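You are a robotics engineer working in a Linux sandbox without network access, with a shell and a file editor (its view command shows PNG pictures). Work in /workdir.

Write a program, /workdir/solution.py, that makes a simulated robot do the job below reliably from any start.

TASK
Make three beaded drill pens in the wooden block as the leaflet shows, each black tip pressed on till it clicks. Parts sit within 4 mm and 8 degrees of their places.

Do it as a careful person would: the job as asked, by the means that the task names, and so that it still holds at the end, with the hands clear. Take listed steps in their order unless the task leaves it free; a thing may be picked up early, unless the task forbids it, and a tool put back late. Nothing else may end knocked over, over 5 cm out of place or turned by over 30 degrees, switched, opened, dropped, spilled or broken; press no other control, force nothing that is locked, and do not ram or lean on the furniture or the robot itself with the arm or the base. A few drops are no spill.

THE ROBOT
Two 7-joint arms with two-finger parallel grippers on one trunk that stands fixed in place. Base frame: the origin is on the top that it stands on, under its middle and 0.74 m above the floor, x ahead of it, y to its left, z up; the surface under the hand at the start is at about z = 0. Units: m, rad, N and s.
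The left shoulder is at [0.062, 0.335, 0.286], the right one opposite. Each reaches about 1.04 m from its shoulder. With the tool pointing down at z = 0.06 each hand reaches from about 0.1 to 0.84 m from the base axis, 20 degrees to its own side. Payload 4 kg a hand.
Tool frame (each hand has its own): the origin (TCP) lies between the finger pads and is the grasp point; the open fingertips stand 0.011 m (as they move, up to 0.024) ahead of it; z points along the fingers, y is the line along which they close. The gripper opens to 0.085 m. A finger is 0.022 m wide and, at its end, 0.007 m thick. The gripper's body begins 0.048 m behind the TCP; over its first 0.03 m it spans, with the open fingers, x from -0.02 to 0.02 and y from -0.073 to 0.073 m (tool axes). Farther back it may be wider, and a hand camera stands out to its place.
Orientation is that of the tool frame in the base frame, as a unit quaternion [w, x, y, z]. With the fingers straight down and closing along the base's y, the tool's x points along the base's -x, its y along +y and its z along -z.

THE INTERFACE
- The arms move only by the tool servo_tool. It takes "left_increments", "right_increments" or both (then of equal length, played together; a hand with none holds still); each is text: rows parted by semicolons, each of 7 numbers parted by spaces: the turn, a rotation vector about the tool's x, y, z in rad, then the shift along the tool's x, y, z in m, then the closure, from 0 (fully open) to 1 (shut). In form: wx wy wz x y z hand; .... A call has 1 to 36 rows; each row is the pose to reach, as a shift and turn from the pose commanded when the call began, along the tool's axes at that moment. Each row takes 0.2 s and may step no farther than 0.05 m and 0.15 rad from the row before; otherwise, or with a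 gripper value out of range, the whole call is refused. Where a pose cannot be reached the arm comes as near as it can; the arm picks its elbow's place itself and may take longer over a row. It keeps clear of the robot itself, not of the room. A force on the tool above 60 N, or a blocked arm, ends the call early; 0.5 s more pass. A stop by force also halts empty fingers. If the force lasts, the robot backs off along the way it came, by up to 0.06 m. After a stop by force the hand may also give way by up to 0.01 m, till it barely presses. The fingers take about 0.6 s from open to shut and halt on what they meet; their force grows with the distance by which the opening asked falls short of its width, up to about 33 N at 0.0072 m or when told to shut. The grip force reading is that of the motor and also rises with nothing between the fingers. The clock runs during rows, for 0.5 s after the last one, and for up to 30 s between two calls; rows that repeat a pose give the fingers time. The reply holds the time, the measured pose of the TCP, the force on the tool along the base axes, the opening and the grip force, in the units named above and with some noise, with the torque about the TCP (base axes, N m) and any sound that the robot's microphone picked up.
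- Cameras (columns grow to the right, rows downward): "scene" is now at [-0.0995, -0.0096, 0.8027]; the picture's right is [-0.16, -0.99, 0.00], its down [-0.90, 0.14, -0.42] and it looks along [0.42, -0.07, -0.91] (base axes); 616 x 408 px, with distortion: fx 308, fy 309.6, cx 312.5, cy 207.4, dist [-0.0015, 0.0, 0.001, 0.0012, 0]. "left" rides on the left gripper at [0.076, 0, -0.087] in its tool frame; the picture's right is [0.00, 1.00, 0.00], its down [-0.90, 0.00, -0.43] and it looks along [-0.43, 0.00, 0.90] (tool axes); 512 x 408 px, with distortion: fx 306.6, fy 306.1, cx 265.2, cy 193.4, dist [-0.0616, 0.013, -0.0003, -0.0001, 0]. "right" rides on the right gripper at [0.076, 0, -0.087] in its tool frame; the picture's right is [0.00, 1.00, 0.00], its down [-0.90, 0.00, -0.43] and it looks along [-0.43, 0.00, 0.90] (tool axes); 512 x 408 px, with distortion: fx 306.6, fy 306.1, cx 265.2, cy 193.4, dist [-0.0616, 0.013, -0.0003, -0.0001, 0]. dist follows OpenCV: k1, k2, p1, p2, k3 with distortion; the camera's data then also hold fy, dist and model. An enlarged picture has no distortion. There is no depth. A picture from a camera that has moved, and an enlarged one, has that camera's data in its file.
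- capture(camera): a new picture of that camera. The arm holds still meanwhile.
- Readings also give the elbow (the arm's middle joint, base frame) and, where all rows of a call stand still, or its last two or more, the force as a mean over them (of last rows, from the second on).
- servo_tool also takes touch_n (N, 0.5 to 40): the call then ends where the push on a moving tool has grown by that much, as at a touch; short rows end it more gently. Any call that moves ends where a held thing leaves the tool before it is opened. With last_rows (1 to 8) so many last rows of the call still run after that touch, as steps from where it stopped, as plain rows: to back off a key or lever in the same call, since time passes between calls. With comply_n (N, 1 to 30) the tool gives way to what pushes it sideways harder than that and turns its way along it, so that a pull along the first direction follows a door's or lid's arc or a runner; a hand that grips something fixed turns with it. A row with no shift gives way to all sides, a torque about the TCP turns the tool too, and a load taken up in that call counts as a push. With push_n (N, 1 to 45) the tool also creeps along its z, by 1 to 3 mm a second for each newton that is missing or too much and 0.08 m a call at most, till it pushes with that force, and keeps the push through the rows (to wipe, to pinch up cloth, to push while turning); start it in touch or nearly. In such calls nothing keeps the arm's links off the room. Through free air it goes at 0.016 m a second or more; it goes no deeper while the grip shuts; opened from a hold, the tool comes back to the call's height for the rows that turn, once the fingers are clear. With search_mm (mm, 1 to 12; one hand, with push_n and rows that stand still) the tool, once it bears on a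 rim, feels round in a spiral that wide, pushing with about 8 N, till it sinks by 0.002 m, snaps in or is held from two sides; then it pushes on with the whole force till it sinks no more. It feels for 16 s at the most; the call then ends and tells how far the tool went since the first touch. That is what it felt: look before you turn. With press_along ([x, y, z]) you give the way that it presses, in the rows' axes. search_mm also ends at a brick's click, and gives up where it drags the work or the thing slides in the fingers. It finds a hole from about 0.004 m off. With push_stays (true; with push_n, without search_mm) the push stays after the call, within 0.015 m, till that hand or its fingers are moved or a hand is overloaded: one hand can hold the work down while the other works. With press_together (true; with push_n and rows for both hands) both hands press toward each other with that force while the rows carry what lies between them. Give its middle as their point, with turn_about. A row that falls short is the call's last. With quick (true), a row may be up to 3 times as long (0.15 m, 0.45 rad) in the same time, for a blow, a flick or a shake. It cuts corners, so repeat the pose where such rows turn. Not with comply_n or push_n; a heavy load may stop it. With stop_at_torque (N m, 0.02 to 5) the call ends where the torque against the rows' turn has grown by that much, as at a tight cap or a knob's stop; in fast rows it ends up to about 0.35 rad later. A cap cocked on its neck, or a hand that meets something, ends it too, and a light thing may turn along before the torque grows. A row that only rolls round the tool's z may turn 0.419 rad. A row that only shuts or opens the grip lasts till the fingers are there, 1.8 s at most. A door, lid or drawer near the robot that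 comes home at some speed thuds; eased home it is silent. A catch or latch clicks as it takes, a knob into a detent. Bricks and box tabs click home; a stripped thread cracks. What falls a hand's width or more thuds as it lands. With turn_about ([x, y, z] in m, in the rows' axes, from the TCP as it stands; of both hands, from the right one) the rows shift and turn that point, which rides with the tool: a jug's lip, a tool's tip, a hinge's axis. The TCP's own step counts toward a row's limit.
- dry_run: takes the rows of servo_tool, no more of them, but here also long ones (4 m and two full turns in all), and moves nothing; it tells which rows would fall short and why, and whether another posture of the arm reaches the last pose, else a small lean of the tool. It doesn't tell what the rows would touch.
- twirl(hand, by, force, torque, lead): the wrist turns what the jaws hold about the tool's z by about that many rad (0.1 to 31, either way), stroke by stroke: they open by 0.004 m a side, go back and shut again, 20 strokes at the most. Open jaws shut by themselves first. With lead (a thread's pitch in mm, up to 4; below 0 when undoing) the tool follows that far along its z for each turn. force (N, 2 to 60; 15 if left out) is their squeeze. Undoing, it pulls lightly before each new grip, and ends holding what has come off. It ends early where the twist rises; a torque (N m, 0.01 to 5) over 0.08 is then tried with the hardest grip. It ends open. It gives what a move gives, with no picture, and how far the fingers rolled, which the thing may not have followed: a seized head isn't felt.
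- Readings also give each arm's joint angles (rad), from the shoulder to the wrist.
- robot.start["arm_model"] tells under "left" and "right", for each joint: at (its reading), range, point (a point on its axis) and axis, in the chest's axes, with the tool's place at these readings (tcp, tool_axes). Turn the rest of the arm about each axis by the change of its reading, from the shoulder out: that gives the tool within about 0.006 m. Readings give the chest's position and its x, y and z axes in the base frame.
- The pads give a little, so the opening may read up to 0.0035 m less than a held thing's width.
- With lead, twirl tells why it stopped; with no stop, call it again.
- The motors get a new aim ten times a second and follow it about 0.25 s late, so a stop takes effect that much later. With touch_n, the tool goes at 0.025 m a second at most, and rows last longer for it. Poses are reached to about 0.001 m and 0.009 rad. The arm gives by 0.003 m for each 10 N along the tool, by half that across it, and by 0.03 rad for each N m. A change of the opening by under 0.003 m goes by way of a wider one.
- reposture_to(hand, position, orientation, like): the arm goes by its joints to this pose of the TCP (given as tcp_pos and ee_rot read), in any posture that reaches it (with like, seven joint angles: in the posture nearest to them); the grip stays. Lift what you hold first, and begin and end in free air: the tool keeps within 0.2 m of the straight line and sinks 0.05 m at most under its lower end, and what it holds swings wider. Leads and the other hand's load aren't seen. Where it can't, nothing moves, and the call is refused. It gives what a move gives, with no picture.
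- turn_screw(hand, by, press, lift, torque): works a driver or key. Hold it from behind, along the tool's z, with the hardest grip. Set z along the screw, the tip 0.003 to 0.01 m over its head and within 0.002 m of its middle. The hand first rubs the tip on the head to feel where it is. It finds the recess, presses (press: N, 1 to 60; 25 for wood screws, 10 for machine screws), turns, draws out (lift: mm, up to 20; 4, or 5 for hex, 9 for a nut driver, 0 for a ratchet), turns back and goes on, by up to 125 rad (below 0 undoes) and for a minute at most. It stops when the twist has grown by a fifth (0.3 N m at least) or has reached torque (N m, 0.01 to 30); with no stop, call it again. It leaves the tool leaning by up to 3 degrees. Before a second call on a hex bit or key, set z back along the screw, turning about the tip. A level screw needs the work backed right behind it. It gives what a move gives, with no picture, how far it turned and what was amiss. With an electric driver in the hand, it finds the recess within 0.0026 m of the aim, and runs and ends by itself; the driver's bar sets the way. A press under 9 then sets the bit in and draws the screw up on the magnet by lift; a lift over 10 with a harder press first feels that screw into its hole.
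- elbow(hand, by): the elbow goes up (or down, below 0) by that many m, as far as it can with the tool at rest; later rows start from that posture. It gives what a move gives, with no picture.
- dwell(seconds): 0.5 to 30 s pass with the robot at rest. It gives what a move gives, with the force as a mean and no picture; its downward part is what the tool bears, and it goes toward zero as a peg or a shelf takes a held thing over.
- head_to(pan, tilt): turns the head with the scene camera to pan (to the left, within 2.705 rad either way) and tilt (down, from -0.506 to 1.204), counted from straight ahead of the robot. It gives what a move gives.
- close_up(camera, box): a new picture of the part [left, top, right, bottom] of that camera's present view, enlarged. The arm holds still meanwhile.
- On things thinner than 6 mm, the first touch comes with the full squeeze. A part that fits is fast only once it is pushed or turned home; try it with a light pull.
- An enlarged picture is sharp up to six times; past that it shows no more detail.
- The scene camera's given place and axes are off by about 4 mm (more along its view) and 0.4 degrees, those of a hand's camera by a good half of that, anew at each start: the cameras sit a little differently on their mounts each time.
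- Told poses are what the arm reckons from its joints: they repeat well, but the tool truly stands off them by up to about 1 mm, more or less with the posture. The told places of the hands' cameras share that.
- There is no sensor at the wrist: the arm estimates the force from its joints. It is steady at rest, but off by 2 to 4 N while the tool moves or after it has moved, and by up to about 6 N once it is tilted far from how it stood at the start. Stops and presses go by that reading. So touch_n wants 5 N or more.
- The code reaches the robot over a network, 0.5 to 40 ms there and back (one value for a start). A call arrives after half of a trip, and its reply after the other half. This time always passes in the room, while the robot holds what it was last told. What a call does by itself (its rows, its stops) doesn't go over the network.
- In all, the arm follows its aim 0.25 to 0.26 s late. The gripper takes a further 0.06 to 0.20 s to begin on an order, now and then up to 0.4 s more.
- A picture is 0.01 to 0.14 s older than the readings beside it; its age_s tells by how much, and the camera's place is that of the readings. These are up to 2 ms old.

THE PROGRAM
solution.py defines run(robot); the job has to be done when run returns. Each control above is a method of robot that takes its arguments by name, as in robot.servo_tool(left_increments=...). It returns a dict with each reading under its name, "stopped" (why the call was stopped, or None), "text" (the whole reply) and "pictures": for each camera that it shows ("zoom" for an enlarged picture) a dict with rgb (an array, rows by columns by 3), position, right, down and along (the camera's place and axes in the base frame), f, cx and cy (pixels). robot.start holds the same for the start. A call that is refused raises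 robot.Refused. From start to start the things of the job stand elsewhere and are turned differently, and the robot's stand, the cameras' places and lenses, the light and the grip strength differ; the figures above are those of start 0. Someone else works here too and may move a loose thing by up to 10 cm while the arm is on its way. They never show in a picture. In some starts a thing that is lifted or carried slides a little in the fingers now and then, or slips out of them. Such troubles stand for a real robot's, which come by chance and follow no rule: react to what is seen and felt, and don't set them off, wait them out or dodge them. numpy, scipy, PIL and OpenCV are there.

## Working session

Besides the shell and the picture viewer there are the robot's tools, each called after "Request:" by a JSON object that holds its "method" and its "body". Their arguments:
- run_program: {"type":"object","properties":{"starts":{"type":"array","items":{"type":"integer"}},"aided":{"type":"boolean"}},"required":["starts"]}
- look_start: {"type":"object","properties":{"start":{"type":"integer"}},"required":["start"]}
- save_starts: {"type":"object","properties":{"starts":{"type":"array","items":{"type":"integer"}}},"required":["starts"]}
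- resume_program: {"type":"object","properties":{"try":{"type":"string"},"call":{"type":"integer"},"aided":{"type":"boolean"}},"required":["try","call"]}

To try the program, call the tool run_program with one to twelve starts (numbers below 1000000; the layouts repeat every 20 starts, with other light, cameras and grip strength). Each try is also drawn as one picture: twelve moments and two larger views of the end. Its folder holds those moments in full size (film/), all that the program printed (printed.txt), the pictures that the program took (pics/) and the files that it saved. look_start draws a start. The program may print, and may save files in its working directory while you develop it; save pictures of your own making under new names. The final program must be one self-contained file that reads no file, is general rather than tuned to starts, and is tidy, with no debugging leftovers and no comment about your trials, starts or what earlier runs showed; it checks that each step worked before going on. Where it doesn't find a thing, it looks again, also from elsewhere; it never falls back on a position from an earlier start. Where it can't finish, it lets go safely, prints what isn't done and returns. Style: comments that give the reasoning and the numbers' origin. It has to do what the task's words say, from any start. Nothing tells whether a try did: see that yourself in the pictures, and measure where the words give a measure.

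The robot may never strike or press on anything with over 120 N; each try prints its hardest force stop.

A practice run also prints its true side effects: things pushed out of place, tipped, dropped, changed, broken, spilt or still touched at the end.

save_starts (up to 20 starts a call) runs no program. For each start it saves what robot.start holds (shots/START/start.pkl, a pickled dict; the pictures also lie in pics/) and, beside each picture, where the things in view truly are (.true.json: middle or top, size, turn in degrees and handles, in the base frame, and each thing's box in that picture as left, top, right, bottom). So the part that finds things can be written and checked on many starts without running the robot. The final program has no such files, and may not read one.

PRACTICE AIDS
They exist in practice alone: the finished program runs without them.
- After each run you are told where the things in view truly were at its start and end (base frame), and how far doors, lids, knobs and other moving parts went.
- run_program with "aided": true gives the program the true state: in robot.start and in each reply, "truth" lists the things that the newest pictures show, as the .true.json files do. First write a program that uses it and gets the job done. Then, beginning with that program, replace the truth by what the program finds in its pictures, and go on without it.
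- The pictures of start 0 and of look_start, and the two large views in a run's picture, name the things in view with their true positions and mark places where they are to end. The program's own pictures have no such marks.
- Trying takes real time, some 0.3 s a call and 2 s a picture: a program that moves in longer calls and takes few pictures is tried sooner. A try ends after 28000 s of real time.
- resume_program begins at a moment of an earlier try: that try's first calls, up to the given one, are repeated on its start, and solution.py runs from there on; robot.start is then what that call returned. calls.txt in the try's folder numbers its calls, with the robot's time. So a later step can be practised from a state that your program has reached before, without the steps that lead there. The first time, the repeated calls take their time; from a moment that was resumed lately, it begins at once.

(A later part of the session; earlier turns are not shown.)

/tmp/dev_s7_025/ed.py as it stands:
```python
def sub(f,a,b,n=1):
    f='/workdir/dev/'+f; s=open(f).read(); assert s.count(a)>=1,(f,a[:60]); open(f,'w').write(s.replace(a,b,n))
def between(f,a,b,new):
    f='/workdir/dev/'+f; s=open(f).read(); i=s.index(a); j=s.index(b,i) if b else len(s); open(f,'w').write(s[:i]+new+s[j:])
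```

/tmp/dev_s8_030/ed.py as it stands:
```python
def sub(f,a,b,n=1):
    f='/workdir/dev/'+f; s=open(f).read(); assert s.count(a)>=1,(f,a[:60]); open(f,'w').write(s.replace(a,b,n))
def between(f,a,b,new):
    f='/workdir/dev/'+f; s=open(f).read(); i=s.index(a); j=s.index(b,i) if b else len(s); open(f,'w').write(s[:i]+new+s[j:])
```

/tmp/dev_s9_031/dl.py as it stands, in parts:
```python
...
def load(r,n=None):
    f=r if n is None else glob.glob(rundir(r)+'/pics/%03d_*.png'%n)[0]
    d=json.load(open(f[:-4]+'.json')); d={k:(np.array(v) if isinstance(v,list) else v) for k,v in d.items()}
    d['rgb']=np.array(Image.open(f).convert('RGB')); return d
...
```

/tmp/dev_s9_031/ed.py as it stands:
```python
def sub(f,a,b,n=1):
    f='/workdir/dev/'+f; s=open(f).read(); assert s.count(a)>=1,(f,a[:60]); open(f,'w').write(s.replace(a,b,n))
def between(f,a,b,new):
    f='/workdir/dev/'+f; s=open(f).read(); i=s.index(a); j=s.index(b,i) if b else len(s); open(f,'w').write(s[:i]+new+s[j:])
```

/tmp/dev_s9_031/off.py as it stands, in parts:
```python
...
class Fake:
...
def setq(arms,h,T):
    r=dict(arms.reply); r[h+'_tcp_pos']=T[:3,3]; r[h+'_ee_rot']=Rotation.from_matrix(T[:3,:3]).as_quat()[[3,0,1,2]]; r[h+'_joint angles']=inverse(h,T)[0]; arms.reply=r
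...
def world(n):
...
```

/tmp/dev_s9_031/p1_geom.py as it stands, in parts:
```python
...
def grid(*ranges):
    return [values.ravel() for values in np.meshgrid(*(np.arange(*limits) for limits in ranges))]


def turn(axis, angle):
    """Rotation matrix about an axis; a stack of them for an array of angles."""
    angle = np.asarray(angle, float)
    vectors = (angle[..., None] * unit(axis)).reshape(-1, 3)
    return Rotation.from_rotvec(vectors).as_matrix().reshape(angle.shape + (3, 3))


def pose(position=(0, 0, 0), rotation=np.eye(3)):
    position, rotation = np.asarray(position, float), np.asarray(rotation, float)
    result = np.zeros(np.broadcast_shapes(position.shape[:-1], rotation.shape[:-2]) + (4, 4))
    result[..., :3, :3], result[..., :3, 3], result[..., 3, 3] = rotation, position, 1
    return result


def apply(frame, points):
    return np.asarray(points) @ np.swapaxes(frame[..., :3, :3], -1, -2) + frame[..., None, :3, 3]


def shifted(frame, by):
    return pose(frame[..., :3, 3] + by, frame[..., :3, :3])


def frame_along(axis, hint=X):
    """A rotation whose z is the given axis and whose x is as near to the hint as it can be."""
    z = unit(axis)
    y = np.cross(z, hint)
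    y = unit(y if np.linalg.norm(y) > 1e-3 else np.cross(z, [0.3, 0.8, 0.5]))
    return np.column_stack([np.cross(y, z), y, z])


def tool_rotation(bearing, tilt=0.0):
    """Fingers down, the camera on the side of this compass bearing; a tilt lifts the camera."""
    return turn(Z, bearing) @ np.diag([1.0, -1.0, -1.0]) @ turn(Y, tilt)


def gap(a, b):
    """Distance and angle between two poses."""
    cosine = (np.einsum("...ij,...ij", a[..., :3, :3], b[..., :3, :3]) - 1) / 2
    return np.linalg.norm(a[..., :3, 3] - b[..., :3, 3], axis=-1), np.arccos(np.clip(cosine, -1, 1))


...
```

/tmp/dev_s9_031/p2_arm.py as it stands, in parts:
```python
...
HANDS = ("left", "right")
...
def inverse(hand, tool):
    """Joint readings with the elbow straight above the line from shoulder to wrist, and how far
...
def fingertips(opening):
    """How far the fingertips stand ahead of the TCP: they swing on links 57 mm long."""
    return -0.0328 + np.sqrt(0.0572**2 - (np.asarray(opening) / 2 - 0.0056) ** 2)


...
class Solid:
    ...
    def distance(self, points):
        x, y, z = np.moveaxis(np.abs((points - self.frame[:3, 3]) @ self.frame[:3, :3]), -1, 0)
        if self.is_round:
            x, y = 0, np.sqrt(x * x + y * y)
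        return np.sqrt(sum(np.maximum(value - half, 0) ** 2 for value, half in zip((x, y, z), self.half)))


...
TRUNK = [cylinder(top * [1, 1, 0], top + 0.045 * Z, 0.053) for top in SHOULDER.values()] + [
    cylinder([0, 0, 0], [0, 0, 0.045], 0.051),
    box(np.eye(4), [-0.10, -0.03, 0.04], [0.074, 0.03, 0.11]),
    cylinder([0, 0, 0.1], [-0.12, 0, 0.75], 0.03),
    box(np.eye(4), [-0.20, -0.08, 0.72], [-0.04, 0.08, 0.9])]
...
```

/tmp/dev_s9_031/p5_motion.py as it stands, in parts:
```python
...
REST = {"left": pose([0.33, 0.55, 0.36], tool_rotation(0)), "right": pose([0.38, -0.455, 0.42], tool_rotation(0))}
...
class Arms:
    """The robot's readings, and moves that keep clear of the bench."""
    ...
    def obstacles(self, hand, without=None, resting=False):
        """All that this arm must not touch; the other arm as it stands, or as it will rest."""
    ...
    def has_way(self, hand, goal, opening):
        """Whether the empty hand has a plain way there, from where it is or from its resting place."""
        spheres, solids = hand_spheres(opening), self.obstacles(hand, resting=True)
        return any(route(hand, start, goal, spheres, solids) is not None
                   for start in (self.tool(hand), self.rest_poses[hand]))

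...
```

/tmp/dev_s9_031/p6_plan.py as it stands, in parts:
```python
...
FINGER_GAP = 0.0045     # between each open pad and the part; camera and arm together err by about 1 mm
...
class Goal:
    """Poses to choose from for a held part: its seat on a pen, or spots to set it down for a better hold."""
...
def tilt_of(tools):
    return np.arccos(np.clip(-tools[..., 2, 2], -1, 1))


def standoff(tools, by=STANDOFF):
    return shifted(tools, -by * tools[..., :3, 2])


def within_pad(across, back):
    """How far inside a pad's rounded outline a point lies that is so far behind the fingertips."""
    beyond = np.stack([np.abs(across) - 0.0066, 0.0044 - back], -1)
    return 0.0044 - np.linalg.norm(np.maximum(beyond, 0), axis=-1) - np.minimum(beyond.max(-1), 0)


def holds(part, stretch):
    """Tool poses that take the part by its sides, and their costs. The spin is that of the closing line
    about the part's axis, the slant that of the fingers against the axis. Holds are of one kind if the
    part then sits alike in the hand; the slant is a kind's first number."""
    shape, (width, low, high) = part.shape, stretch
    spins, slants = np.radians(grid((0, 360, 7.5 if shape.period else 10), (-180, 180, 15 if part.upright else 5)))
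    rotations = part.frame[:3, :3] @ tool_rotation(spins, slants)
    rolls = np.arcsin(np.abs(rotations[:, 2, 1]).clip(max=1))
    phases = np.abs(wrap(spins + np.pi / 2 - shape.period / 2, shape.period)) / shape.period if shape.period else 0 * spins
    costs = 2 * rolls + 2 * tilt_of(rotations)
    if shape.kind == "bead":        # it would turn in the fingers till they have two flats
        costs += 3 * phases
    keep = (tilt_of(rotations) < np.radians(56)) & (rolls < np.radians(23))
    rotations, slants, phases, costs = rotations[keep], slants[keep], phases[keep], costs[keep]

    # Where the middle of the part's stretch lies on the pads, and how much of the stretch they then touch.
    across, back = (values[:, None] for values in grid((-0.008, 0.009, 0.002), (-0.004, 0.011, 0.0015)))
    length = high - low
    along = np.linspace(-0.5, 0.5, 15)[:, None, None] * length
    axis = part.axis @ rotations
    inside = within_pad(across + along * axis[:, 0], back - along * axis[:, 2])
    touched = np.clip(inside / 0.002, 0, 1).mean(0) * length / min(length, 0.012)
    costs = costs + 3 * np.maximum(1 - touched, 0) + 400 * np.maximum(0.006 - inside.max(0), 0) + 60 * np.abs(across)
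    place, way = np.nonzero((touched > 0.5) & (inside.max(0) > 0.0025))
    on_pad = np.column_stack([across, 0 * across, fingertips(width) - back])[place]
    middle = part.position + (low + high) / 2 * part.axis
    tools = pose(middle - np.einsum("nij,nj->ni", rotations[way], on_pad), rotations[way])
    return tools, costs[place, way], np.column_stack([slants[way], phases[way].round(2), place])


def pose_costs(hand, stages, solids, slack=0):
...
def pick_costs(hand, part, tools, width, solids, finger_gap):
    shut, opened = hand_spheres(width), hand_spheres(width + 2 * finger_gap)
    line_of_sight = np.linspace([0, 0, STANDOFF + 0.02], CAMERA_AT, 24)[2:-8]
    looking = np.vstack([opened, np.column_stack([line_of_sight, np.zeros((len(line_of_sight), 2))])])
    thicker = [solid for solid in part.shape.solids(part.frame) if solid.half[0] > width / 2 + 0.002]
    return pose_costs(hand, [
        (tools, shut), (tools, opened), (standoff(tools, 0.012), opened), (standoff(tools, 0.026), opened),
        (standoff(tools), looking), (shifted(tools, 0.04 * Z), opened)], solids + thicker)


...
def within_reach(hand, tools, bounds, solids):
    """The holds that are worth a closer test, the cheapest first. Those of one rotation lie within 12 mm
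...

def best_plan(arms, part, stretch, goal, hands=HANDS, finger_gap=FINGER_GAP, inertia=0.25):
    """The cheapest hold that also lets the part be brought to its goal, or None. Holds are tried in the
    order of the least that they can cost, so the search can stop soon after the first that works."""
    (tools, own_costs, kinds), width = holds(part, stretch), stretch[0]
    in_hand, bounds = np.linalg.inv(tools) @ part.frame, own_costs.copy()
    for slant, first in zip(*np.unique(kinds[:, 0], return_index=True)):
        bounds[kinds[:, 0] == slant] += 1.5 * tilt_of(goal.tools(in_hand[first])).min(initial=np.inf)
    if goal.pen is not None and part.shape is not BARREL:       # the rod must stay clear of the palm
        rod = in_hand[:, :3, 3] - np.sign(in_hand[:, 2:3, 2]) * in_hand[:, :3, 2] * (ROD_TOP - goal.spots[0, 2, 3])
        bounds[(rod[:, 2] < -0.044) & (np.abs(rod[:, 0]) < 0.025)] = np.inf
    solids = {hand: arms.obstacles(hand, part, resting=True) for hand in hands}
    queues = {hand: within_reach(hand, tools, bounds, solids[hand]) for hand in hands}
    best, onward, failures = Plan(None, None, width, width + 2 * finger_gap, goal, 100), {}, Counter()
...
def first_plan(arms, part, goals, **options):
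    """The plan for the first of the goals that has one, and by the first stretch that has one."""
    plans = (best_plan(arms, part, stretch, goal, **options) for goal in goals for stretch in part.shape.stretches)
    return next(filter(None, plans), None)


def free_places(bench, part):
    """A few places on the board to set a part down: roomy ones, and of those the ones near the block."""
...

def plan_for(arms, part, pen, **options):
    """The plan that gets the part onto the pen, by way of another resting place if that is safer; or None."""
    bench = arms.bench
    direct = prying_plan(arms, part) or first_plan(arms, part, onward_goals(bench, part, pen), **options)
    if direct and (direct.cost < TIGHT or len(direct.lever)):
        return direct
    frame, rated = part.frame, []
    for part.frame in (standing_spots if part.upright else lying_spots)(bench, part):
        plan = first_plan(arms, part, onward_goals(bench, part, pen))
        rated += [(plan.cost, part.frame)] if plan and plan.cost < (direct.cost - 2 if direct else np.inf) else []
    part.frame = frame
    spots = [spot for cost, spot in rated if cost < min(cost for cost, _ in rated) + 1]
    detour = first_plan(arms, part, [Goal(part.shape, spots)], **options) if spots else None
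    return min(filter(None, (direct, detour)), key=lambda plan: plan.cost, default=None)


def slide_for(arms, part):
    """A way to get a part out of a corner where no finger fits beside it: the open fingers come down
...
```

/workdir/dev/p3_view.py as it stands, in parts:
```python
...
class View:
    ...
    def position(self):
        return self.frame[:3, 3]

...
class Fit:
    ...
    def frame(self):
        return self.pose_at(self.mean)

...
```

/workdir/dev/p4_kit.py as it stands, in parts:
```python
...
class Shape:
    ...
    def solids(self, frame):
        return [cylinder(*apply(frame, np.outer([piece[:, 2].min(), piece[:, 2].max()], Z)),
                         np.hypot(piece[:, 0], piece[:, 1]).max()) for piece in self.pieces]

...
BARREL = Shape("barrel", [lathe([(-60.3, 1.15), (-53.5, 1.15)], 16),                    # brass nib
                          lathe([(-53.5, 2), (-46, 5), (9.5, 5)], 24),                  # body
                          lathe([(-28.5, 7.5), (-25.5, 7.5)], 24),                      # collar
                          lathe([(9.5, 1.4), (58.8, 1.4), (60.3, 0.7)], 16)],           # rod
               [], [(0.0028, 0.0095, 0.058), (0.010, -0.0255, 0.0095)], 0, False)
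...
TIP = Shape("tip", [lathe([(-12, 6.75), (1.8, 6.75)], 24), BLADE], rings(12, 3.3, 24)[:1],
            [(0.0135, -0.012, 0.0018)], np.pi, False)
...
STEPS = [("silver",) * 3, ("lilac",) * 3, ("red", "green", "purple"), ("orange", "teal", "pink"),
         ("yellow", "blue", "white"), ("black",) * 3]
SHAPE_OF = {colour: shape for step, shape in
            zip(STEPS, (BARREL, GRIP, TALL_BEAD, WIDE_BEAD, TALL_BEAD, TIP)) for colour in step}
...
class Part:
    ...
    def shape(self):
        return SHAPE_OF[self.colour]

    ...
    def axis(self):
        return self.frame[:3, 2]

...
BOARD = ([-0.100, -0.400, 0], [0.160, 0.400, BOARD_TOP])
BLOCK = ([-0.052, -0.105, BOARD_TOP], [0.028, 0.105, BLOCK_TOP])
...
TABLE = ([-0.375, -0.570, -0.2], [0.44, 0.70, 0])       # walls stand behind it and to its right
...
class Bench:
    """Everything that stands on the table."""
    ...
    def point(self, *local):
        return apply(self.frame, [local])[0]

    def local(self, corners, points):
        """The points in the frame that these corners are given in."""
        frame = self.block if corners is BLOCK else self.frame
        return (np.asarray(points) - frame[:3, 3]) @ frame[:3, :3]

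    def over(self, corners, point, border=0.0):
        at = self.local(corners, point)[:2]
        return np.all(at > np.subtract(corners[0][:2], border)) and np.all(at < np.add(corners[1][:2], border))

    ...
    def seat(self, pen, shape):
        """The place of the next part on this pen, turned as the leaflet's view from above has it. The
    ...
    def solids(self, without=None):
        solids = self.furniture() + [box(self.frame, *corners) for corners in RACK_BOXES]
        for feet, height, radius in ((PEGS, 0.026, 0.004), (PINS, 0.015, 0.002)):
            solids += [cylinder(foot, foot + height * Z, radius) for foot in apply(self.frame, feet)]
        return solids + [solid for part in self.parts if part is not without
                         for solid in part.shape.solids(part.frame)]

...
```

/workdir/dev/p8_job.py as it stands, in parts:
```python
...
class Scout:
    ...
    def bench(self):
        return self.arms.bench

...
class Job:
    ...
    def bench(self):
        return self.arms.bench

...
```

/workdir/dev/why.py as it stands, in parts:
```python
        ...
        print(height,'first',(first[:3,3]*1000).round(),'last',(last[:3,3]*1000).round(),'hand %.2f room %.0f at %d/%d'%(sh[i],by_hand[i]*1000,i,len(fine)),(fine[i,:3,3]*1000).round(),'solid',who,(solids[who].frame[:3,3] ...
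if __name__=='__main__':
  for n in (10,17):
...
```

View /tmp/a.png

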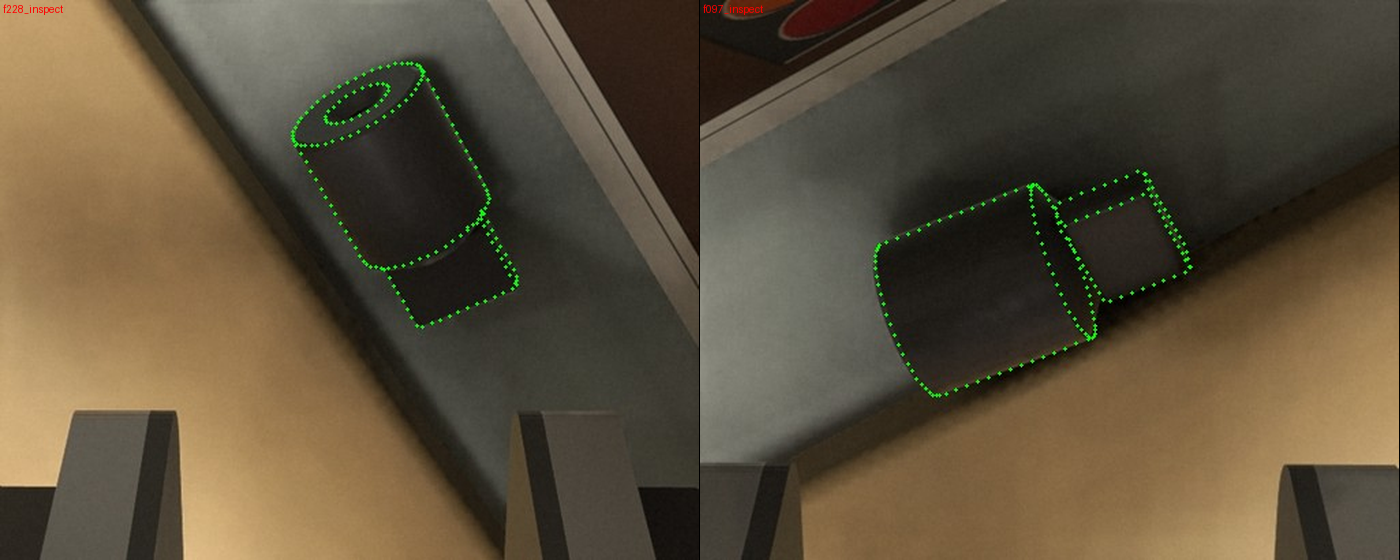

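```bash
cd /workdir && cat dev/q_trace.py | head -90; grep -c slide runs/03[0-4]_*/trace.txt | grep -v ':0'; for f in runs/0{25,26,27,28,29,30,31,34}_*/trace.txt; do awk -v f=$f '/left the tool/ && /call/ && !/TROUBLE/ {d=1; t=$1} d && /inspect True/ {print f, t, $0; d=0}' $f; done 2>/dev/null | cut -c1-140
```

```text
# ---- development tracer (never part of the final program) ----
import sys as _sys, time as _time, pickle as _pickle, os as _os, traceback as _tb
from PIL import Image as _Image
np.set_printoptions(precision=1, suppress=True, linewidth=200)
_T = dict(f=None, n=0, job=None, fits=[], truth=None)
def _log(*a):
    j = _T['job']; print('%6.1f' % (j.arms.reply.get('clock', 0) if j else 0), *a, file=_T['f'], flush=True)
def _mname(m):
    for s, n in ((BARREL, 'barrel'), (GRIP, 'grip'), (TALL_BEAD, 'tall'), (WIDE_BEAD, 'wide'), (TIP, 'tip')):
        if m is s.model: return n
    return 'board' if m is BOARD_MODEL else 'bench' if m is BENCH_MODEL else 'block' if m is BLOCK_MODEL else 'other'
_best_fit = best_fit
def best_fit(fits, views, blurs, cover=(), draws=300):
    fit = _best_fit(fits, views, blurs, cover, draws)
    fr = _sys._getframe(1); names = []
    while fr and len(names) < 5: names.append(fr.f_code.co_name); fr = fr.f_back
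    if 'sightings' not in names and 'notice' not in names and not (names[0] == 'polished' and fit.score < _sys._getframe(1).f_locals['fit'].score + 0.02):
        who = [n for n in names if n not in ('judged', 'identify', 'refit', 'polished')][0]; v = views[-1]; im = v.rgb.copy()
        p, _, w = fit.model.seen(fit.frame, v, cover)
        for u in v.project(p): cv2.circle(im, (int(round(u[0])), int(round(u[1]))), 1, (0, 255, 0), -1)
        _T['n'] += 1; _Image.fromarray(im).save('f%03d_%s.jpg' % (_T['n'], who), quality=90)
        o = fit.mean * fit.spread
        _log('   fit#%d %s %s n=%d score %.2f' % (_T['n'], who, _mname(fit.model), len(fits), fit.score), 'mm', o[:3] * 1000, 'deg', np.degrees(o[3:]))
        j = _T['job']
        if _T.get('keep') and len(views) == 1:
            _T['fits'].append(dict(n=_T['n'], who=who, png=cv2.imencode('.png', v.rgb)[1], cam=(v.told, v.frame, v.focal, v.centre, v.distortion), shape=_mname(fit.model), guess=fit.guess, frame=fit.frame, score=fit.score,
                hand=j.hand, tool=j.hand and j.arms.tool(j.hand), opening=j.hand and j.arms.opening(j.hand), hold=j.arms.hold, load=j.arms.load and j.arms.load.colour, bench=j.bench and j.bench.frame,
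                pens=j.bench and [[(q.colour, q.frame) for q in pen] for pen in j.bench.pens], truth=_T['truth']))
    return fit
_call = Arms.call
def _traced_call(self, control, **a):
    r = _call(self, control, **a); _T['truth'] = r.get('truth', _T['truth']); _T['calls'] = _T.get('calls', 0) + 1
    h = a.get('hand') or ('left' if 'left_increments' in a else 'right')
    extra = [l for l in r['text'].split('\n') if any(k in l.lower() for k in ('heard',))]
    if control in ('servo_tool', 'reposture_to'): _T.setdefault('moves', []).append(dict(n=_T['calls'], control=control, hand=h, args=a, text=r['text'][:300], load=self.load and self.load.colour, hold=self.hold, **{k: r[k] for k in r if k.startswith(('left_', 'right_', 'clock'))}))
    short = [k for k in r if 'out of reach' in k or 'fall short' in k]
    extra += [str(r[k])[:110] for k in short]
    if r.get('stopped') or extra or ('touch_n' in a and np.abs(self.force(h)).max() > 5) or (control == 'reposture_to' and (np.abs(self.joints(h) - a['like']).max() > 0.15 or np.abs(self.force(h)).max() > 7)):
        _log('   call', _T['calls'], control, h[0], {k: v for k, v in a.items() if k.endswith('_n')}, 'stop:', r.get('stopped'), 'z %.1f' % (self.tool(h)[2, 3] * 1000), 'F', self.force(h), 'w %.1f' % (self.opening(h) * 1000), *extra)
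    return r
Arms.call = _traced_call
def _wrap(owner, name, show):
    f = getattr(owner, name) if isinstance(owner, type) else globals()[name]
    def g(*a, **k):
        t = _time.process_time()
        try: r = f(*a, **k)
        except Trouble as e:
            if not getattr(e, 'told', 0): _log('!! TROUBLE in', name, '-', e, '(call %d)' % _T['calls']); e.told = 1
            raise
        s = show(r, *a)
        if s is not None: _log(name, s, '[%.0fs cpu]' % (_time.process_time() - t) if _time.process_time() - t > 2 else '')
        return r
    setattr(owner, name, g) if isinstance(owner, type) else globals().__setitem__(name, g)
def _p(p): return '%s%s%s:%.2f' % (p.colour[:3], (p.position * 1000).round().astype(int).tolist(), '' if p.upright else 'L', p.score)
def _pl(pl): return pl and '%s cost %.1f tilt %.0f w%.0f %s' % (pl.hand, pl.cost, np.degrees(tilt_of(pl.pick)), pl.width * 1000, 'LAY' if pl.goal.pen is None else '')
_wrap(None, 'plan_for', lambda r, a, p, pen: '%s -> %s' % (_p(p), _pl(r)))
_wrap(None, 'notice', lambda r, v, b, k: (' '.join(_p(p) for p in b.loose) + ' ?? ' + ' '.join(_p(p) for p in b.doubts[:12])).replace(', ', ','))
_wrap(None, 'joint_route', lambda r, h, *a: '%s %s' % (h, r is not None and len(r)))
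_wrap(None, 'camera_correction', lambda r, *a: '%.2f %s' % (r[1], r[0][:3, 3] * 1000))
_wrap(Scout, 'inspect', lambda r, s, h, p: _T.setdefault('seen', []).append((r, p.colour, p.frame)) or '%s %s%s' % (r, _p(p), '' if p.upright else ' slope %.0f' % np.degrees(np.arcsin(p.axis[2]))))
_wrap(Scout, 'look_on_pen', lambda r, s, c, p, seat: r and 'rise %.1f yaw %.1f' % ((p.position[2] - seat[2, 3]) * 1000, np.degrees(gap(p.frame, seat)[1])) or 'None')
_wrap(Job, 'press', lambda r, j, *a: '%s F %s z %.1f' % (r, j.arms.force(j.hand), j.arms.tool(j.hand)[2, 3] * 1000))
_wrap(Scout, 'look_at', lambda r, s, p, *a: '%s %s' % (r, p * 1000))
_wrap(Job, 'correct', lambda r, *a: '%s' % r)
_wrap(Job, 'slide', lambda r, j, p: '%s %s' % (r, _p(p)))
_wrap(Job, 'reach_for', lambda r, *a: _pl(r[1]))
_wrap(Job, 'grasp', lambda r, j, *a: 'w %.1f N %.0f' % (j.arms.opening(j.hand) * 1000, j.arms.reply[j.hand + '_grip_force']))
_wrap(Job, 'carry', lambda r, j, *a: 'tilt %.0f' % np.degrees(tilt_of(j.arms.tool(j.hand))))
_wrap(Job, 'lower', lambda r, *a: 'short %.1f' % (r * 1000))
_wrap(Job, 'add', lambda r, j, pen, c: '===== pen %d %s %s (call %d)' % (pen, c, c in [p.colour for p in j.bench.pens[pen]], _T['calls']))
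for _n in ('pick_up', 'put_on_pen', 'set_down', 'let_go', 'make_pens'): _wrap(Job, _n, lambda *a: None)
_init = Job.__init__
def _traced_init(self, robot): _init(self, robot); _T['job'] = self
Job.__init__ = _traced_init
_run = run
def run(robot):
    _T['f'] = open('trace.txt', 'w'); _T['keep'] = True; t = _time.time()
    try: _run(robot)
    except Exception: _log(_tb.format_exc()); print(_tb.format_exc()[-700:])
    finally:
        _log('END real %.0f' % (_time.time() - t)); _pickle.dump(_T['fits'], open('fits.pkl', 'wb')); _pickle.dump(_T.get('moves'), open('moves.pkl', 'wb'))
runs/030_start63/trace.txt:1
runs/031_start51/trace.txt:1
runs/031_start93/trace.txt:7
runs/034_start102/trace.txt:8
runs/034_start103/trace.txt:1
runs/034_start106/trace.txt:4
runs/025_start34/trace.txt 629.5  648.6 inspect True bla[431, -44, 21]:1.00 
runs/025_start36/trace.txt 212.9  247.0 inspect True lil[401, 271, 26]:1.00 
runs/025_start42/trace.txt 506.8  539.9 inspect True tea[416, -165, 15]:1.00 
runs/030_start39/trace.txt 272.7  321.4 inspect True lil[148, 162, 9]L:1.00 slope -1 
runs/030_start50/trace.txt 329.1  379.6 inspect True lil[454, 166, 26]:1.00 
runs/030_start63/trace.txt 439.6  486.7 inspect True red[467, -151, 16]:1.00 
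runs/031_start82/trace.txt 753.9  780.7 inspect True bla[356, 47, 21]:1.00 
runs/034_start102/trace.txt 670.7  696.0 inspect True blu[226, -26, 16]:1.00 
runs/034_start102/trace.txt 784.6  822.7 inspect True bla[324, -237, 21]:1.00 
runs/034_start106/trace.txt 473.1  516.4 inspect True red[436, 18, 9]L:1.00 slope 45 
runs/034_start112/trace.txt 1010.7 1036.2 inspect True bla[307, -165, 21]:1.00 
runs/034_start115/trace.txt 313.5  344.9 inspect True lil[386, 347, 26]:1.00 
runs/034_start118/trace.txt 571.8  604.5 inspect True yel[250, -198, 16]:1.00 
runs/034_start118/trace.txt 760.1  799.5 inspect True bla[391, 22, 16]L:1.00 slope 3 
runs/034_start51/trace.txt 442.7  477.7 inspect True ora[408, -12, 16]:1.00 
```

```bash
cd /workdir && cp -r dev /tmp/dev_s10_034 && cat > dev/drops.py <<'E'
# random resting places of a dropped part, to exercise the planner
exec(open('/workdir/dev/off.py').read())
import os
WORLDS=pickle.load(open('/tmp/worlds.pkl','rb')) if os.path.exists('/tmp/worlds.pkl') else {}
def cached(n):
    if n not in WORLDS:
        b=world(n).bench; WORLDS[n]=(b.frame,b.leaflet,[(p.colour,p.frame) for p in b.loose])
    F,L,ps=WORLDS[n]; arms=Arms(Fake(n)); arms.bench=Bench(F,F,L,[Part(c,f.copy()) for c,f in ps])
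    arms.rest_poses={h:shifted(REST[h],F[1,3]*Y) for h in HANDS}
    for h in HANDS: setq(arms,h,arms.rest_poses[h])
    return arms
def case(seed):
    r=np.random.default_rng(seed); n=int(r.integers(20)); arms=cached(n); b=arms.bench
    s,pen=int(r.integers(1,6)),int(r.integers(3))
    for i,step in enumerate(STEPS[:s+1]):
        for p,c in enumerate(step):
            if i<s or p<=pen:
                q=next((q for q in b.loose if q.colour==c),None)
                if q: b.loose.remove(q)
                if i<s or p<pen: b.pens[p].append(Part(c,b.seat(p,SHAPE_OF[c])))
    c=STEPS[s][pen]; sh=SHAPE_OF[c]; solids=b.solids()+TRUNK
    while True:
        u=r.random(); slope=np.pi/2 if u<0.3 else np.pi/4 if u<0.37 and sh.kind=='bead' else 0
        yaw=r.random()*2*np.pi if r.random()<0.6 else r.integers(4)*np.pi/2+r.normal()*0.05
        R=turn(Z,yaw)@turn(Y,-slope)@frame_along(X,Z)@turn(Z,sh.period/2 if sh is not TIP else r.random()*3)
        pts=sh.model.points[::5]@R.T
        def rest(xy):
            p=np.append(xy,0); floor=max(k[1][2] for k in (BLOCK,BOARD,TABLE) if b.over(k,p) or k is TABLE)
            f=pose(p+(floor-pts[:,2].min())*Z,R); q=pts+f[:3,3]
            ok=b.over(TABLE,p,-0.01) and all(s.distance(q).min()>0.0002 for s in solids if s.top>floor+0.002)
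            return f if ok else None
        xy=b.point(r.normal(0.04,0.09),r.normal(-0.03,0.2),0)[:2]; f=rest(xy)
        if f is None: continue
        if slope==0 or r.random()<0.3:
            way=turn(Z,yaw)[:2,1]*r.choice([-1,1])
            for _ in range(int(r.exponential(120))):
                g=rest(xy+0.001*way)
                if g is None:
                    on=[k for k in (BLOCK,BOARD) if b.over(k,np.append(xy,0))]
                    if on and not b.over(on[0],np.append(xy+0.001*way,0)) and rest(xy+0.013*way) is not None: xy=xy+0.012*way; f=rest(xy+0.001*way); continue
                    break
                xy=xy+0.001*way; f=g
        break
    part=Part(c,f); b.loose.append(part)
    return arms,part,pen,n
if __name__=='__main__' and len(sys.argv)>1 and sys.argv[1]=='init':
    for n in range(20): cached(n)
    pickle.dump(WORLDS,open('/tmp/worlds.pkl','wb'))
E
OMP_NUM_THREADS=1 timeout 500 python dev/drops.py init
cat > /tmp/v2.py <<'E'
exec(open('/workdir/dev/drops.py').read().replace("__name__=='__main__'","0"))
for seed in range(int(sys.argv[1]),int(sys.argv[2]),2):
    arms,part,pen,n=case(seed); t=time.time()
    pl=plan_for(arms,part,pen); out=pl and 'plan %.1f %s'%(pl.cost,'LAY' if pl.goal.pen is None else '')
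    if not pl:
        out='NONE slide %s'%bool(slide_for(arms,part))
    print(seed,n,part.colour,(arms.bench.local(BOARD,part.position)*1000).round(),part.axis.round(2),out,'%.0fs'%(time.time()-t),flush=True)
E
(OMP_NUM_THREADS=1 timeout 480 python /tmp/v2.py 0 300 > /tmp/v2a.txt 2>&1 &) ; OMP_NUM_THREADS=1 timeout 480 python /tmp/v2.py 1 300 > /tmp/v2b.txt 2>&1; sleep 5; cat /tmp/v2[ab].txt | wc -l; cat /tmp/v2[ab].txt | grep -v plan
```

```text
116
14 3 black [36. 72. 16.] [0.02 1.   0.  ] NONE slide False 14s
16 10 pink [38. 37. 18.] [-0.03  1.    0.  ] NONE slide False 30s
24 7 purple [  1. 132.  17.] [-0.92 -0.39  0.  ] NONE slide True 26s
36 7 lilac [42. 46. 18.] [-0.41 -0.91  0.  ] NONE slide False 18s
44 13 lilac [ 216. -101.    9.] [-0.04  1.    0.  ] NONE slide False 17s
50 15 white [46. 79. 17.] [ 0.08 -1.    0.  ] NONE slide False 27s
68 9 teal [ 38. -27.  18.] [ 0.07 -1.    0.  ] NONE slide False 25s
76 11 black [172. 261.   7.] [ 0.05 -1.    0.  ] NONE slide True 13s
80 18 yellow [270.  -3.   8.] [-0. -0.  1.] NONE slide False 1s
84 13 yellow [-61. -64.  17.] [ 0.05 -1.    0.  ] NONE slide False 26s
96 16 white [ 258. -544.    8.] [-0.98 -0.2   0.  ] NONE slide True 29s
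98 6 black [-21. 144.  21.] [0. 0. 1.] NONE slide False 3s
7 18 white [-211.  -71.    8.] [-0.31  0.95  0.  ] NONE slide False 24s
13 17 black [174.  34.   7.] [0.88 0.47 0.  ] NONE slide True 14s
29 18 lilac [ 5. 43. 58.] [0.69 0.73 0.  ] NONE slide False 19s
31 10 black [38. 60. 16.] [-0.44 -0.9   0.  ] NONE slide False 13s
41 13 black [ 219. -126.    7.] [ 0.06 -1.    0.  ] NONE slide False 12s
47 1 blue [ -19. -116.   17.] [ 0.98 -0.21  0.  ] NONE slide False 28s
59 15 pink [-13. -49.  56.] [0. 0. 1.] NONE slide False 3s
71 19 green [85. 71. 17.] [-1.   -0.03  0.  ] NONE slide True 27s
83 14 green [208.  54.   8.] [-0.55  0.83  0.  ] NONE slide True 25s
87 12 orange [-14. 135.  16.] [-0.  0.  1.] NONE slide False 2s
91 14 green [212.  22.   8.] [ 0.51 -0.86  0.  ] NONE slide True 25s
93 19 black [-31. 117.  16.] [-0.52 -0.85  0.  ] NONE slide False 12s
95 8 orange [ 77. -49.  18.] [-0.05 -1.    0.  ] NONE slide True 29s
101 6 black [-207. -132.    7.] [ 0.34 -0.94  0.  ] NONE slide False 9s
107 2 white [ 184. -155.    8.] [0.08 1.   0.  ] NONE slide True 18s
```

```bash
cd /workdir
cat > /tmp/e1.py <<'E'
exec(open('/workdir/dev/ed.py').read())
sub('p6_plan.py','''    return tools, costs[place, way], np.column_stack([slants[way], phases[way].round(2), place])

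''','''    return tools, costs[place, way], np.column_stack([slants[way], phases[way].round(2), place]), width


def clasps(part, bearing):
    """The same for a level closing line at this bearing, however the part lies to it. Each pad has to
    reach the part's outermost points on its side, and both have to cover its middle."""
    line, points = turn(Z, bearing) @ X, apply(part.frame, part.shape.corners) - part.position
    along = points @ line
    sides, tilts = grid((-np.pi / 2, 2, np.pi), (-0.9, 1, 0.15))
    rotations = tool_rotation(bearing + sides, tilts)
    across, back = (values[:, None] for values in grid((-0.008, 0.009, 0.002), (0.002, 0.011, 0.0015)))
    inside = within_pad(across, back)
    for outermost in (points[along < along.min() + 0.001], points[along > along.max() - 0.001]):
        x, _, z = (outermost @ rotations).T[:, :, None]
        inside = np.minimum(inside, within_pad(across + x, back - z).max(0))
    place, way = np.nonzero(inside > 0.0015)
    on_pad = np.column_stack([across, 0 * across, fingertips(np.ptp(along)) - back])[place]
    middle = part.position + (along.min() + along.max()) / 2 * line
    tools = pose(middle - np.einsum("nij,nj->ni", rotations[way], on_pad), rotations[way])
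    costs = 2 * tilt_of(tools) + 400 * np.maximum(0.006 - inside[place, way], 0)
    return tools, costs, np.column_stack([way, 0 * way, place]), np.ptp(along)

''')
sub('p6_plan.py','''    """Tool poses that take the part by its sides, and their costs. The spin is that of the closing line
    about the part's axis, the slant that of the fingers against the axis. Holds are of one kind if the
    part then sits alike in the hand; the slant is a kind's first number."""''',
'''    """Tool poses that take the part by its sides, their costs and kinds, and the width that they shut on.
    The spin is that of the closing line about the part's axis, the slant that of the fingers against it.
    Holds are of one kind if the part then sits alike in the hand; the slant is a kind's first number."""''')
sub('p6_plan.py','''    thicker = [solid for solid in part.shape.solids(part.frame) if solid.half[0] > width / 2 + 0.002]
''','''    thicker = [solid for solid in part.shape.solids(part.frame)
               if part.shape is BARREL and solid.half[0] > width / 2 + 0.002]
''')
sub('p6_plan.py','def best_plan(arms, part, stretch, goal,','def best_plan(arms, part, choice, goal,')
sub('p6_plan.py','''    (tools, own_costs, kinds), width = holds(part, stretch), stretch[0]
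''','''    tools, own_costs, kinds, width = choice
''')
sub('p6_plan.py','''    plans = (best_plan(arms, part, stretch, goal, **options) for goal in goals for stretch in part.shape.stretches)
''','''    plans = (best_plan(arms, part, holds(part, stretch), goal, **options)
             for goal in goals for stretch in part.shape.stretches)
''')
sub('p6_plan.py','''def plan_for(arms, part, pen, **options):''','''def fetching_plan(arms, part, **options):
    """A part that has rolled against an edge leaves no room for a finger on that side. It is taken by its
    ends, or as nearly so as there is room for, and laid down in the open. None if that can't be done."""
    height = part.position[2] - apply(part.frame, part.shape.corners)[:, 2].min()
    spots = [pose(place + height * Z, turn(Z, bearing) @ part.frame[:3, :3])
             for place in free_places(arms.bench, part) for bearing in np.arange(0, 6.2, np.pi / 4)]
    if part.upright or part.shape is BARREL or not spots:
        return None
    goal, lengthwise = Goal(part.shape, spots, fall=0.001), np.arctan2(part.axis[1], part.axis[0])
    plans = (best_plan(arms, part, clasps(part, lengthwise + skew), goal, **options)
             for skew in sorted(np.arange(-1.2, 1.3, 0.2), key=abs))
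    return next(filter(None, plans), None)


def plan_for(arms, part, pen, **options):''')
E
python /tmp/e1.py
cat > /tmp/v3.py <<'E'
exec(open('/workdir/dev/drops.py').read().replace("__name__=='__main__'","0"))
for seed in map(int,sys.argv[1:]):
    arms,part,pen,n=case(seed); t=time.time()
    pl=fetching_plan(arms,part); tag=''
    if not pl: pl=fetching_plan(arms,part,finger_gap=FINGER_GAP/2); tag='tight'
    out=pl and '%s %s %.1f w %.1f skew %.0f tilt %.0f'%(tag,pl.hand,pl.cost,pl.width*1000,np.degrees(np.arccos(min(1,abs(pl.pick[:3,1]@part.axis)))),np.degrees(tilt_of(pl.pick)))
    print(seed,n,part.colour,(arms.bench.local(BOARD,part.position)*1000).round(),part.axis.round(2),out,'%.0fs'%(time.time()-t),flush=True)
E
(OMP_NUM_THREADS=1 timeout 480 python /tmp/v3.py $(grep NONE /tmp/v2a.txt | cut -d' ' -f1) > /tmp/v3a.txt 2>&1 &) ; OMP_NUM_THREADS=1 timeout 480 python /tmp/v3.py $(grep NONE /tmp/v2b.txt | cut -d' ' -f1) > /tmp/v3b.txt 2>&1; sleep 8; cat /tmp/v3[ab].txt
```

```text
14 3 black [36. 72. 16.] [0.02 1.   0.  ] None 2s
16 10 pink [38. 37. 18.] [-0.03  1.    0.  ]  right 2.9 w 13.0 skew 0 tilt 9 0s
24 7 purple [  1. 132.  17.] [-0.92 -0.39  0.  ]  right 3.7 w 18.0 skew 23 tilt 9 1s
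36 7 lilac [42. 46. 18.] [-0.41 -0.91  0.  ]  right 3.4 w 36.3 skew 11 tilt 9 0s
44 13 lilac [ 216. -101.    9.] [-0.04  1.    0.  ]  left 2.1 w 34.0 skew 0 tilt 0 0s
50 15 white [46. 79. 17.] [ 0.08 -1.    0.  ]  right 3.1 w 15.0 skew 0 tilt 17 0s
68 9 teal [ 38. -27.  18.] [ 0.07 -1.    0.  ]  right 3.1 w 13.0 skew 0 tilt 9 0s
76 11 black [172. 261.   7.] [ 0.05 -1.    0.  ]  right 3.9 w 23.0 skew 0 tilt 17 0s
80 18 yellow [270.  -3.   8.] [-0. -0.  1.] None 0s
84 13 yellow [-61. -64.  17.] [ 0.05 -1.    0.  ]  right 4.0 w 15.0 skew 0 tilt 9 0s
96 16 white [ 258. -544.    8.] [-0.98 -0.2   0.  ]  right 3.2 w 15.0 skew 0 tilt 26 0s
98 6 black [-21. 144.  21.] [0. 0. 1.] None 0s
7 18 white [-211.  -71.    8.] [-0.31  0.95  0.  ] None 1s
13 17 black [174.  34.   7.] [0.88 0.47 0.  ]  right 5.5 w 24.7 skew 46 tilt 9 1s
29 18 lilac [ 5. 43. 58.] [0.69 0.73 0.  ]  right 3.0 w 36.3 skew 11 tilt 0 0s
31 10 black [38. 60. 16.] [-0.44 -0.9   0.  ] None 2s
41 13 black [ 219. -126.    7.] [ 0.06 -1.    0.  ]  left 3.1 w 23.0 skew 0 tilt 0 0s
47 1 blue [ -19. -116.   17.] [ 0.98 -0.21  0.  ]  left 4.3 w 15.0 skew 0 tilt 9 0s
59 15 pink [-13. -49.  56.] [0. 0. 1.] None 0s
71 19 green [85. 71. 17.] [-1.   -0.03  0.  ]  right 3.8 w 15.0 skew 0 tilt 9 0s
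83 14 green [208.  54.   8.] [-0.55  0.83  0.  ]  left 4.6 w 15.0 skew 0 tilt 0 0s
87 12 orange [-14. 135.  16.] [-0.  0.  1.] None 0s
91 14 green [212.  22.   8.] [ 0.51 -0.86  0.  ]  left 3.8 w 15.0 skew 0 tilt 0 0s
93 19 black [-31. 117.  16.] [-0.52 -0.85  0.  ]  right 5.6 w 22.6 skew 57 tilt 9 1s
95 8 orange [ 77. -49.  18.] [-0.05 -1.    0.  ]  right 3.4 w 13.0 skew 0 tilt 0 0s
101 6 black [-207. -132.    7.] [ 0.34 -0.94  0.  ] None 1s
107 2 white [ 184. -155.    8.] [0.08 1.   0.  ]  right 2.6 w 15.0 skew 0 tilt 0 0s
```

```bash
cd /workdir && cat > /tmp/v4.py <<'E'
exec(open('/workdir/dev/drops.py').read().replace("__name__=='__main__'","0"))
for seed in map(int,sys.argv[1:]):
    arms,part,pen,n=case(seed); b=arms.bench
    print(seed,part.colour,part.position,part.axis,'near',[(p.colour,((p.position-part.position)*1000).round()) for p in b.parts if p is not part and gap(p.frame,part.frame)[0]<0.09],'leaflet',b.leaflet[:3,3])
    for name,ch in (('side',holds(part,part.shape.stretches[0])),('end',clasps(part,np.arctan2(part.axis[1],part.axis[0])))):
        t,c,k,w=ch
        for hand in HANDS:
            solids=arms.obstacles(hand,part,resting=True)
            q=within_reach(hand,t,c,solids)
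            costs,j=pick_costs(hand,part,t[q],w,solids,FINGER_GAP); ok=np.isfinite(costs)
            print('  ',name,hand,len(t),len(q),ok.sum(),'spare max %.2f'%inverse(hand,t)[1].max(), 'tilts',np.unique(np.degrees(tilt_of(t[q][ok])).round())[:8], 'way',[arms.has_way(hand,standoff(x),w+0.009) for x in t[q][ok][:60:20]])
E
OMP_NUM_THREADS=1 timeout 480 python /tmp/v4.py 14 31 7 101 98 87 59
```

```text
14 black [0.351 0.017 0.016] [0.018 1.    0.   ] near [('silver', array([-36.,  -7.,  62.])), ('lilac', array([-36.,  -7.,  53.])), ('red', array([-36.,  -7.,  79.]))] leaflet [ 0.532 -0.029  0.   ]
   side left 14604 5833 0 spare max 0.79 tilts [] way []
   side right 14604 5937 0 spare max 0.79 tilts [] way []
   end left 1384 268 0 spare max 0.78 tilts [] way []
   end right 1384 374 0 spare max 0.79 tilts [] way []
31 black [0.353 0.055 0.016] [-0.44  -0.898  0.   ] near [('silver', array([-38.,   5.,  62.])), ('lilac', array([-38.,   5.,  53.])), ('red', array([-38.,   5.,  79.])), ('lilac', array([-38., -60.,  53.]))] leaflet [0.525 0.119 0.   ]
   side left 14364 4898 0 spare max 0.79 tilts [] way []
   side right 14364 2950 0 spare max 0.79 tilts [] way []
   end left 1370 208 0 spare max 0.77 tilts [] way []
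   end right 1370 469 0 spare max 0.78 tilts [] way []
7 white [0.055 0.023 0.008] [-0.31   0.951  0.   ] near [] leaflet [0.455 0.039 0.   ]
   side left 15742 53 0 spare max 0.78 tilts [] way []
   side right 15742 1047 0 spare max 0.79 tilts [] way []
   end left 1404 108 0 spare max 0.59 tilts [] way []
   end right 1404 108 0 spare max 0.72 tilts [] way []
101 black [0.058 0.013 0.007] [ 0.342 -0.94   0.   ] near [] leaflet [0.456 0.106 0.   ]
   side left 14604 0 0 spare max 0.78 tilts [] way []
   side right 14604 530 0 spare max 0.79 tilts [] way []
   end left 1384 104 0 spare max 0.63 tilts [] way []
   end right 1384 104 0 spare max 0.71 tilts [] way []
98 black [0.244 0.289 0.021] [0. 0. 1.] near [] leaflet [0.456 0.106 0.   ]
   side left 20400 2955 0 spare max 0.54 tilts [] way []
   side right 20400 8027 0 spare max 0.76 tilts [] way []
   end left 1404 54 0 spare max 0.52 tilts [] way []
   end right 1404 324 0 spare max 0.68 tilts [] way []
87 orange [0.301 0.28  0.015] [-0.  0.  1.] near [('lilac', array([ 14., -70.,  54.]))] leaflet [0.527 0.092 0.   ]
   side left 17856 3074 0 spare max 0.71 tilts [] way []
   side right 17856 7353 0 spare max 0.77 tilts [] way []
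   end left 1404 216 0 spare max 0.48 tilts [] way []
   end right 1404 216 0 spare max 0.63 tilts [] way []
59 pink [0.253 0.095 0.056] [0. 0. 1.] near [('silver', array([13., 49., 22.])), ('lilac', array([13., 49., 14.])), ('green', array([13., 49., 39.])), ('teal', array([13., 49., 53.])), ('silver', array([ 13., -16.,  22.])), ('lilac', array([ 13., -16.,  14.])), ('purple', array([ 13., -16.,  39.]))] leaflet [0.486 0.111 0.   ]
   side left 17856 6546 0 spare max 0.72 tilts [] way []
   side right 17856 9624 0 spare max 0.79 tilts [] way []
   end left 1404 324 0 spare max 0.73 tilts [] way []
   end right 1404 1242 0 spare max 0.79 tilts [] way []
```

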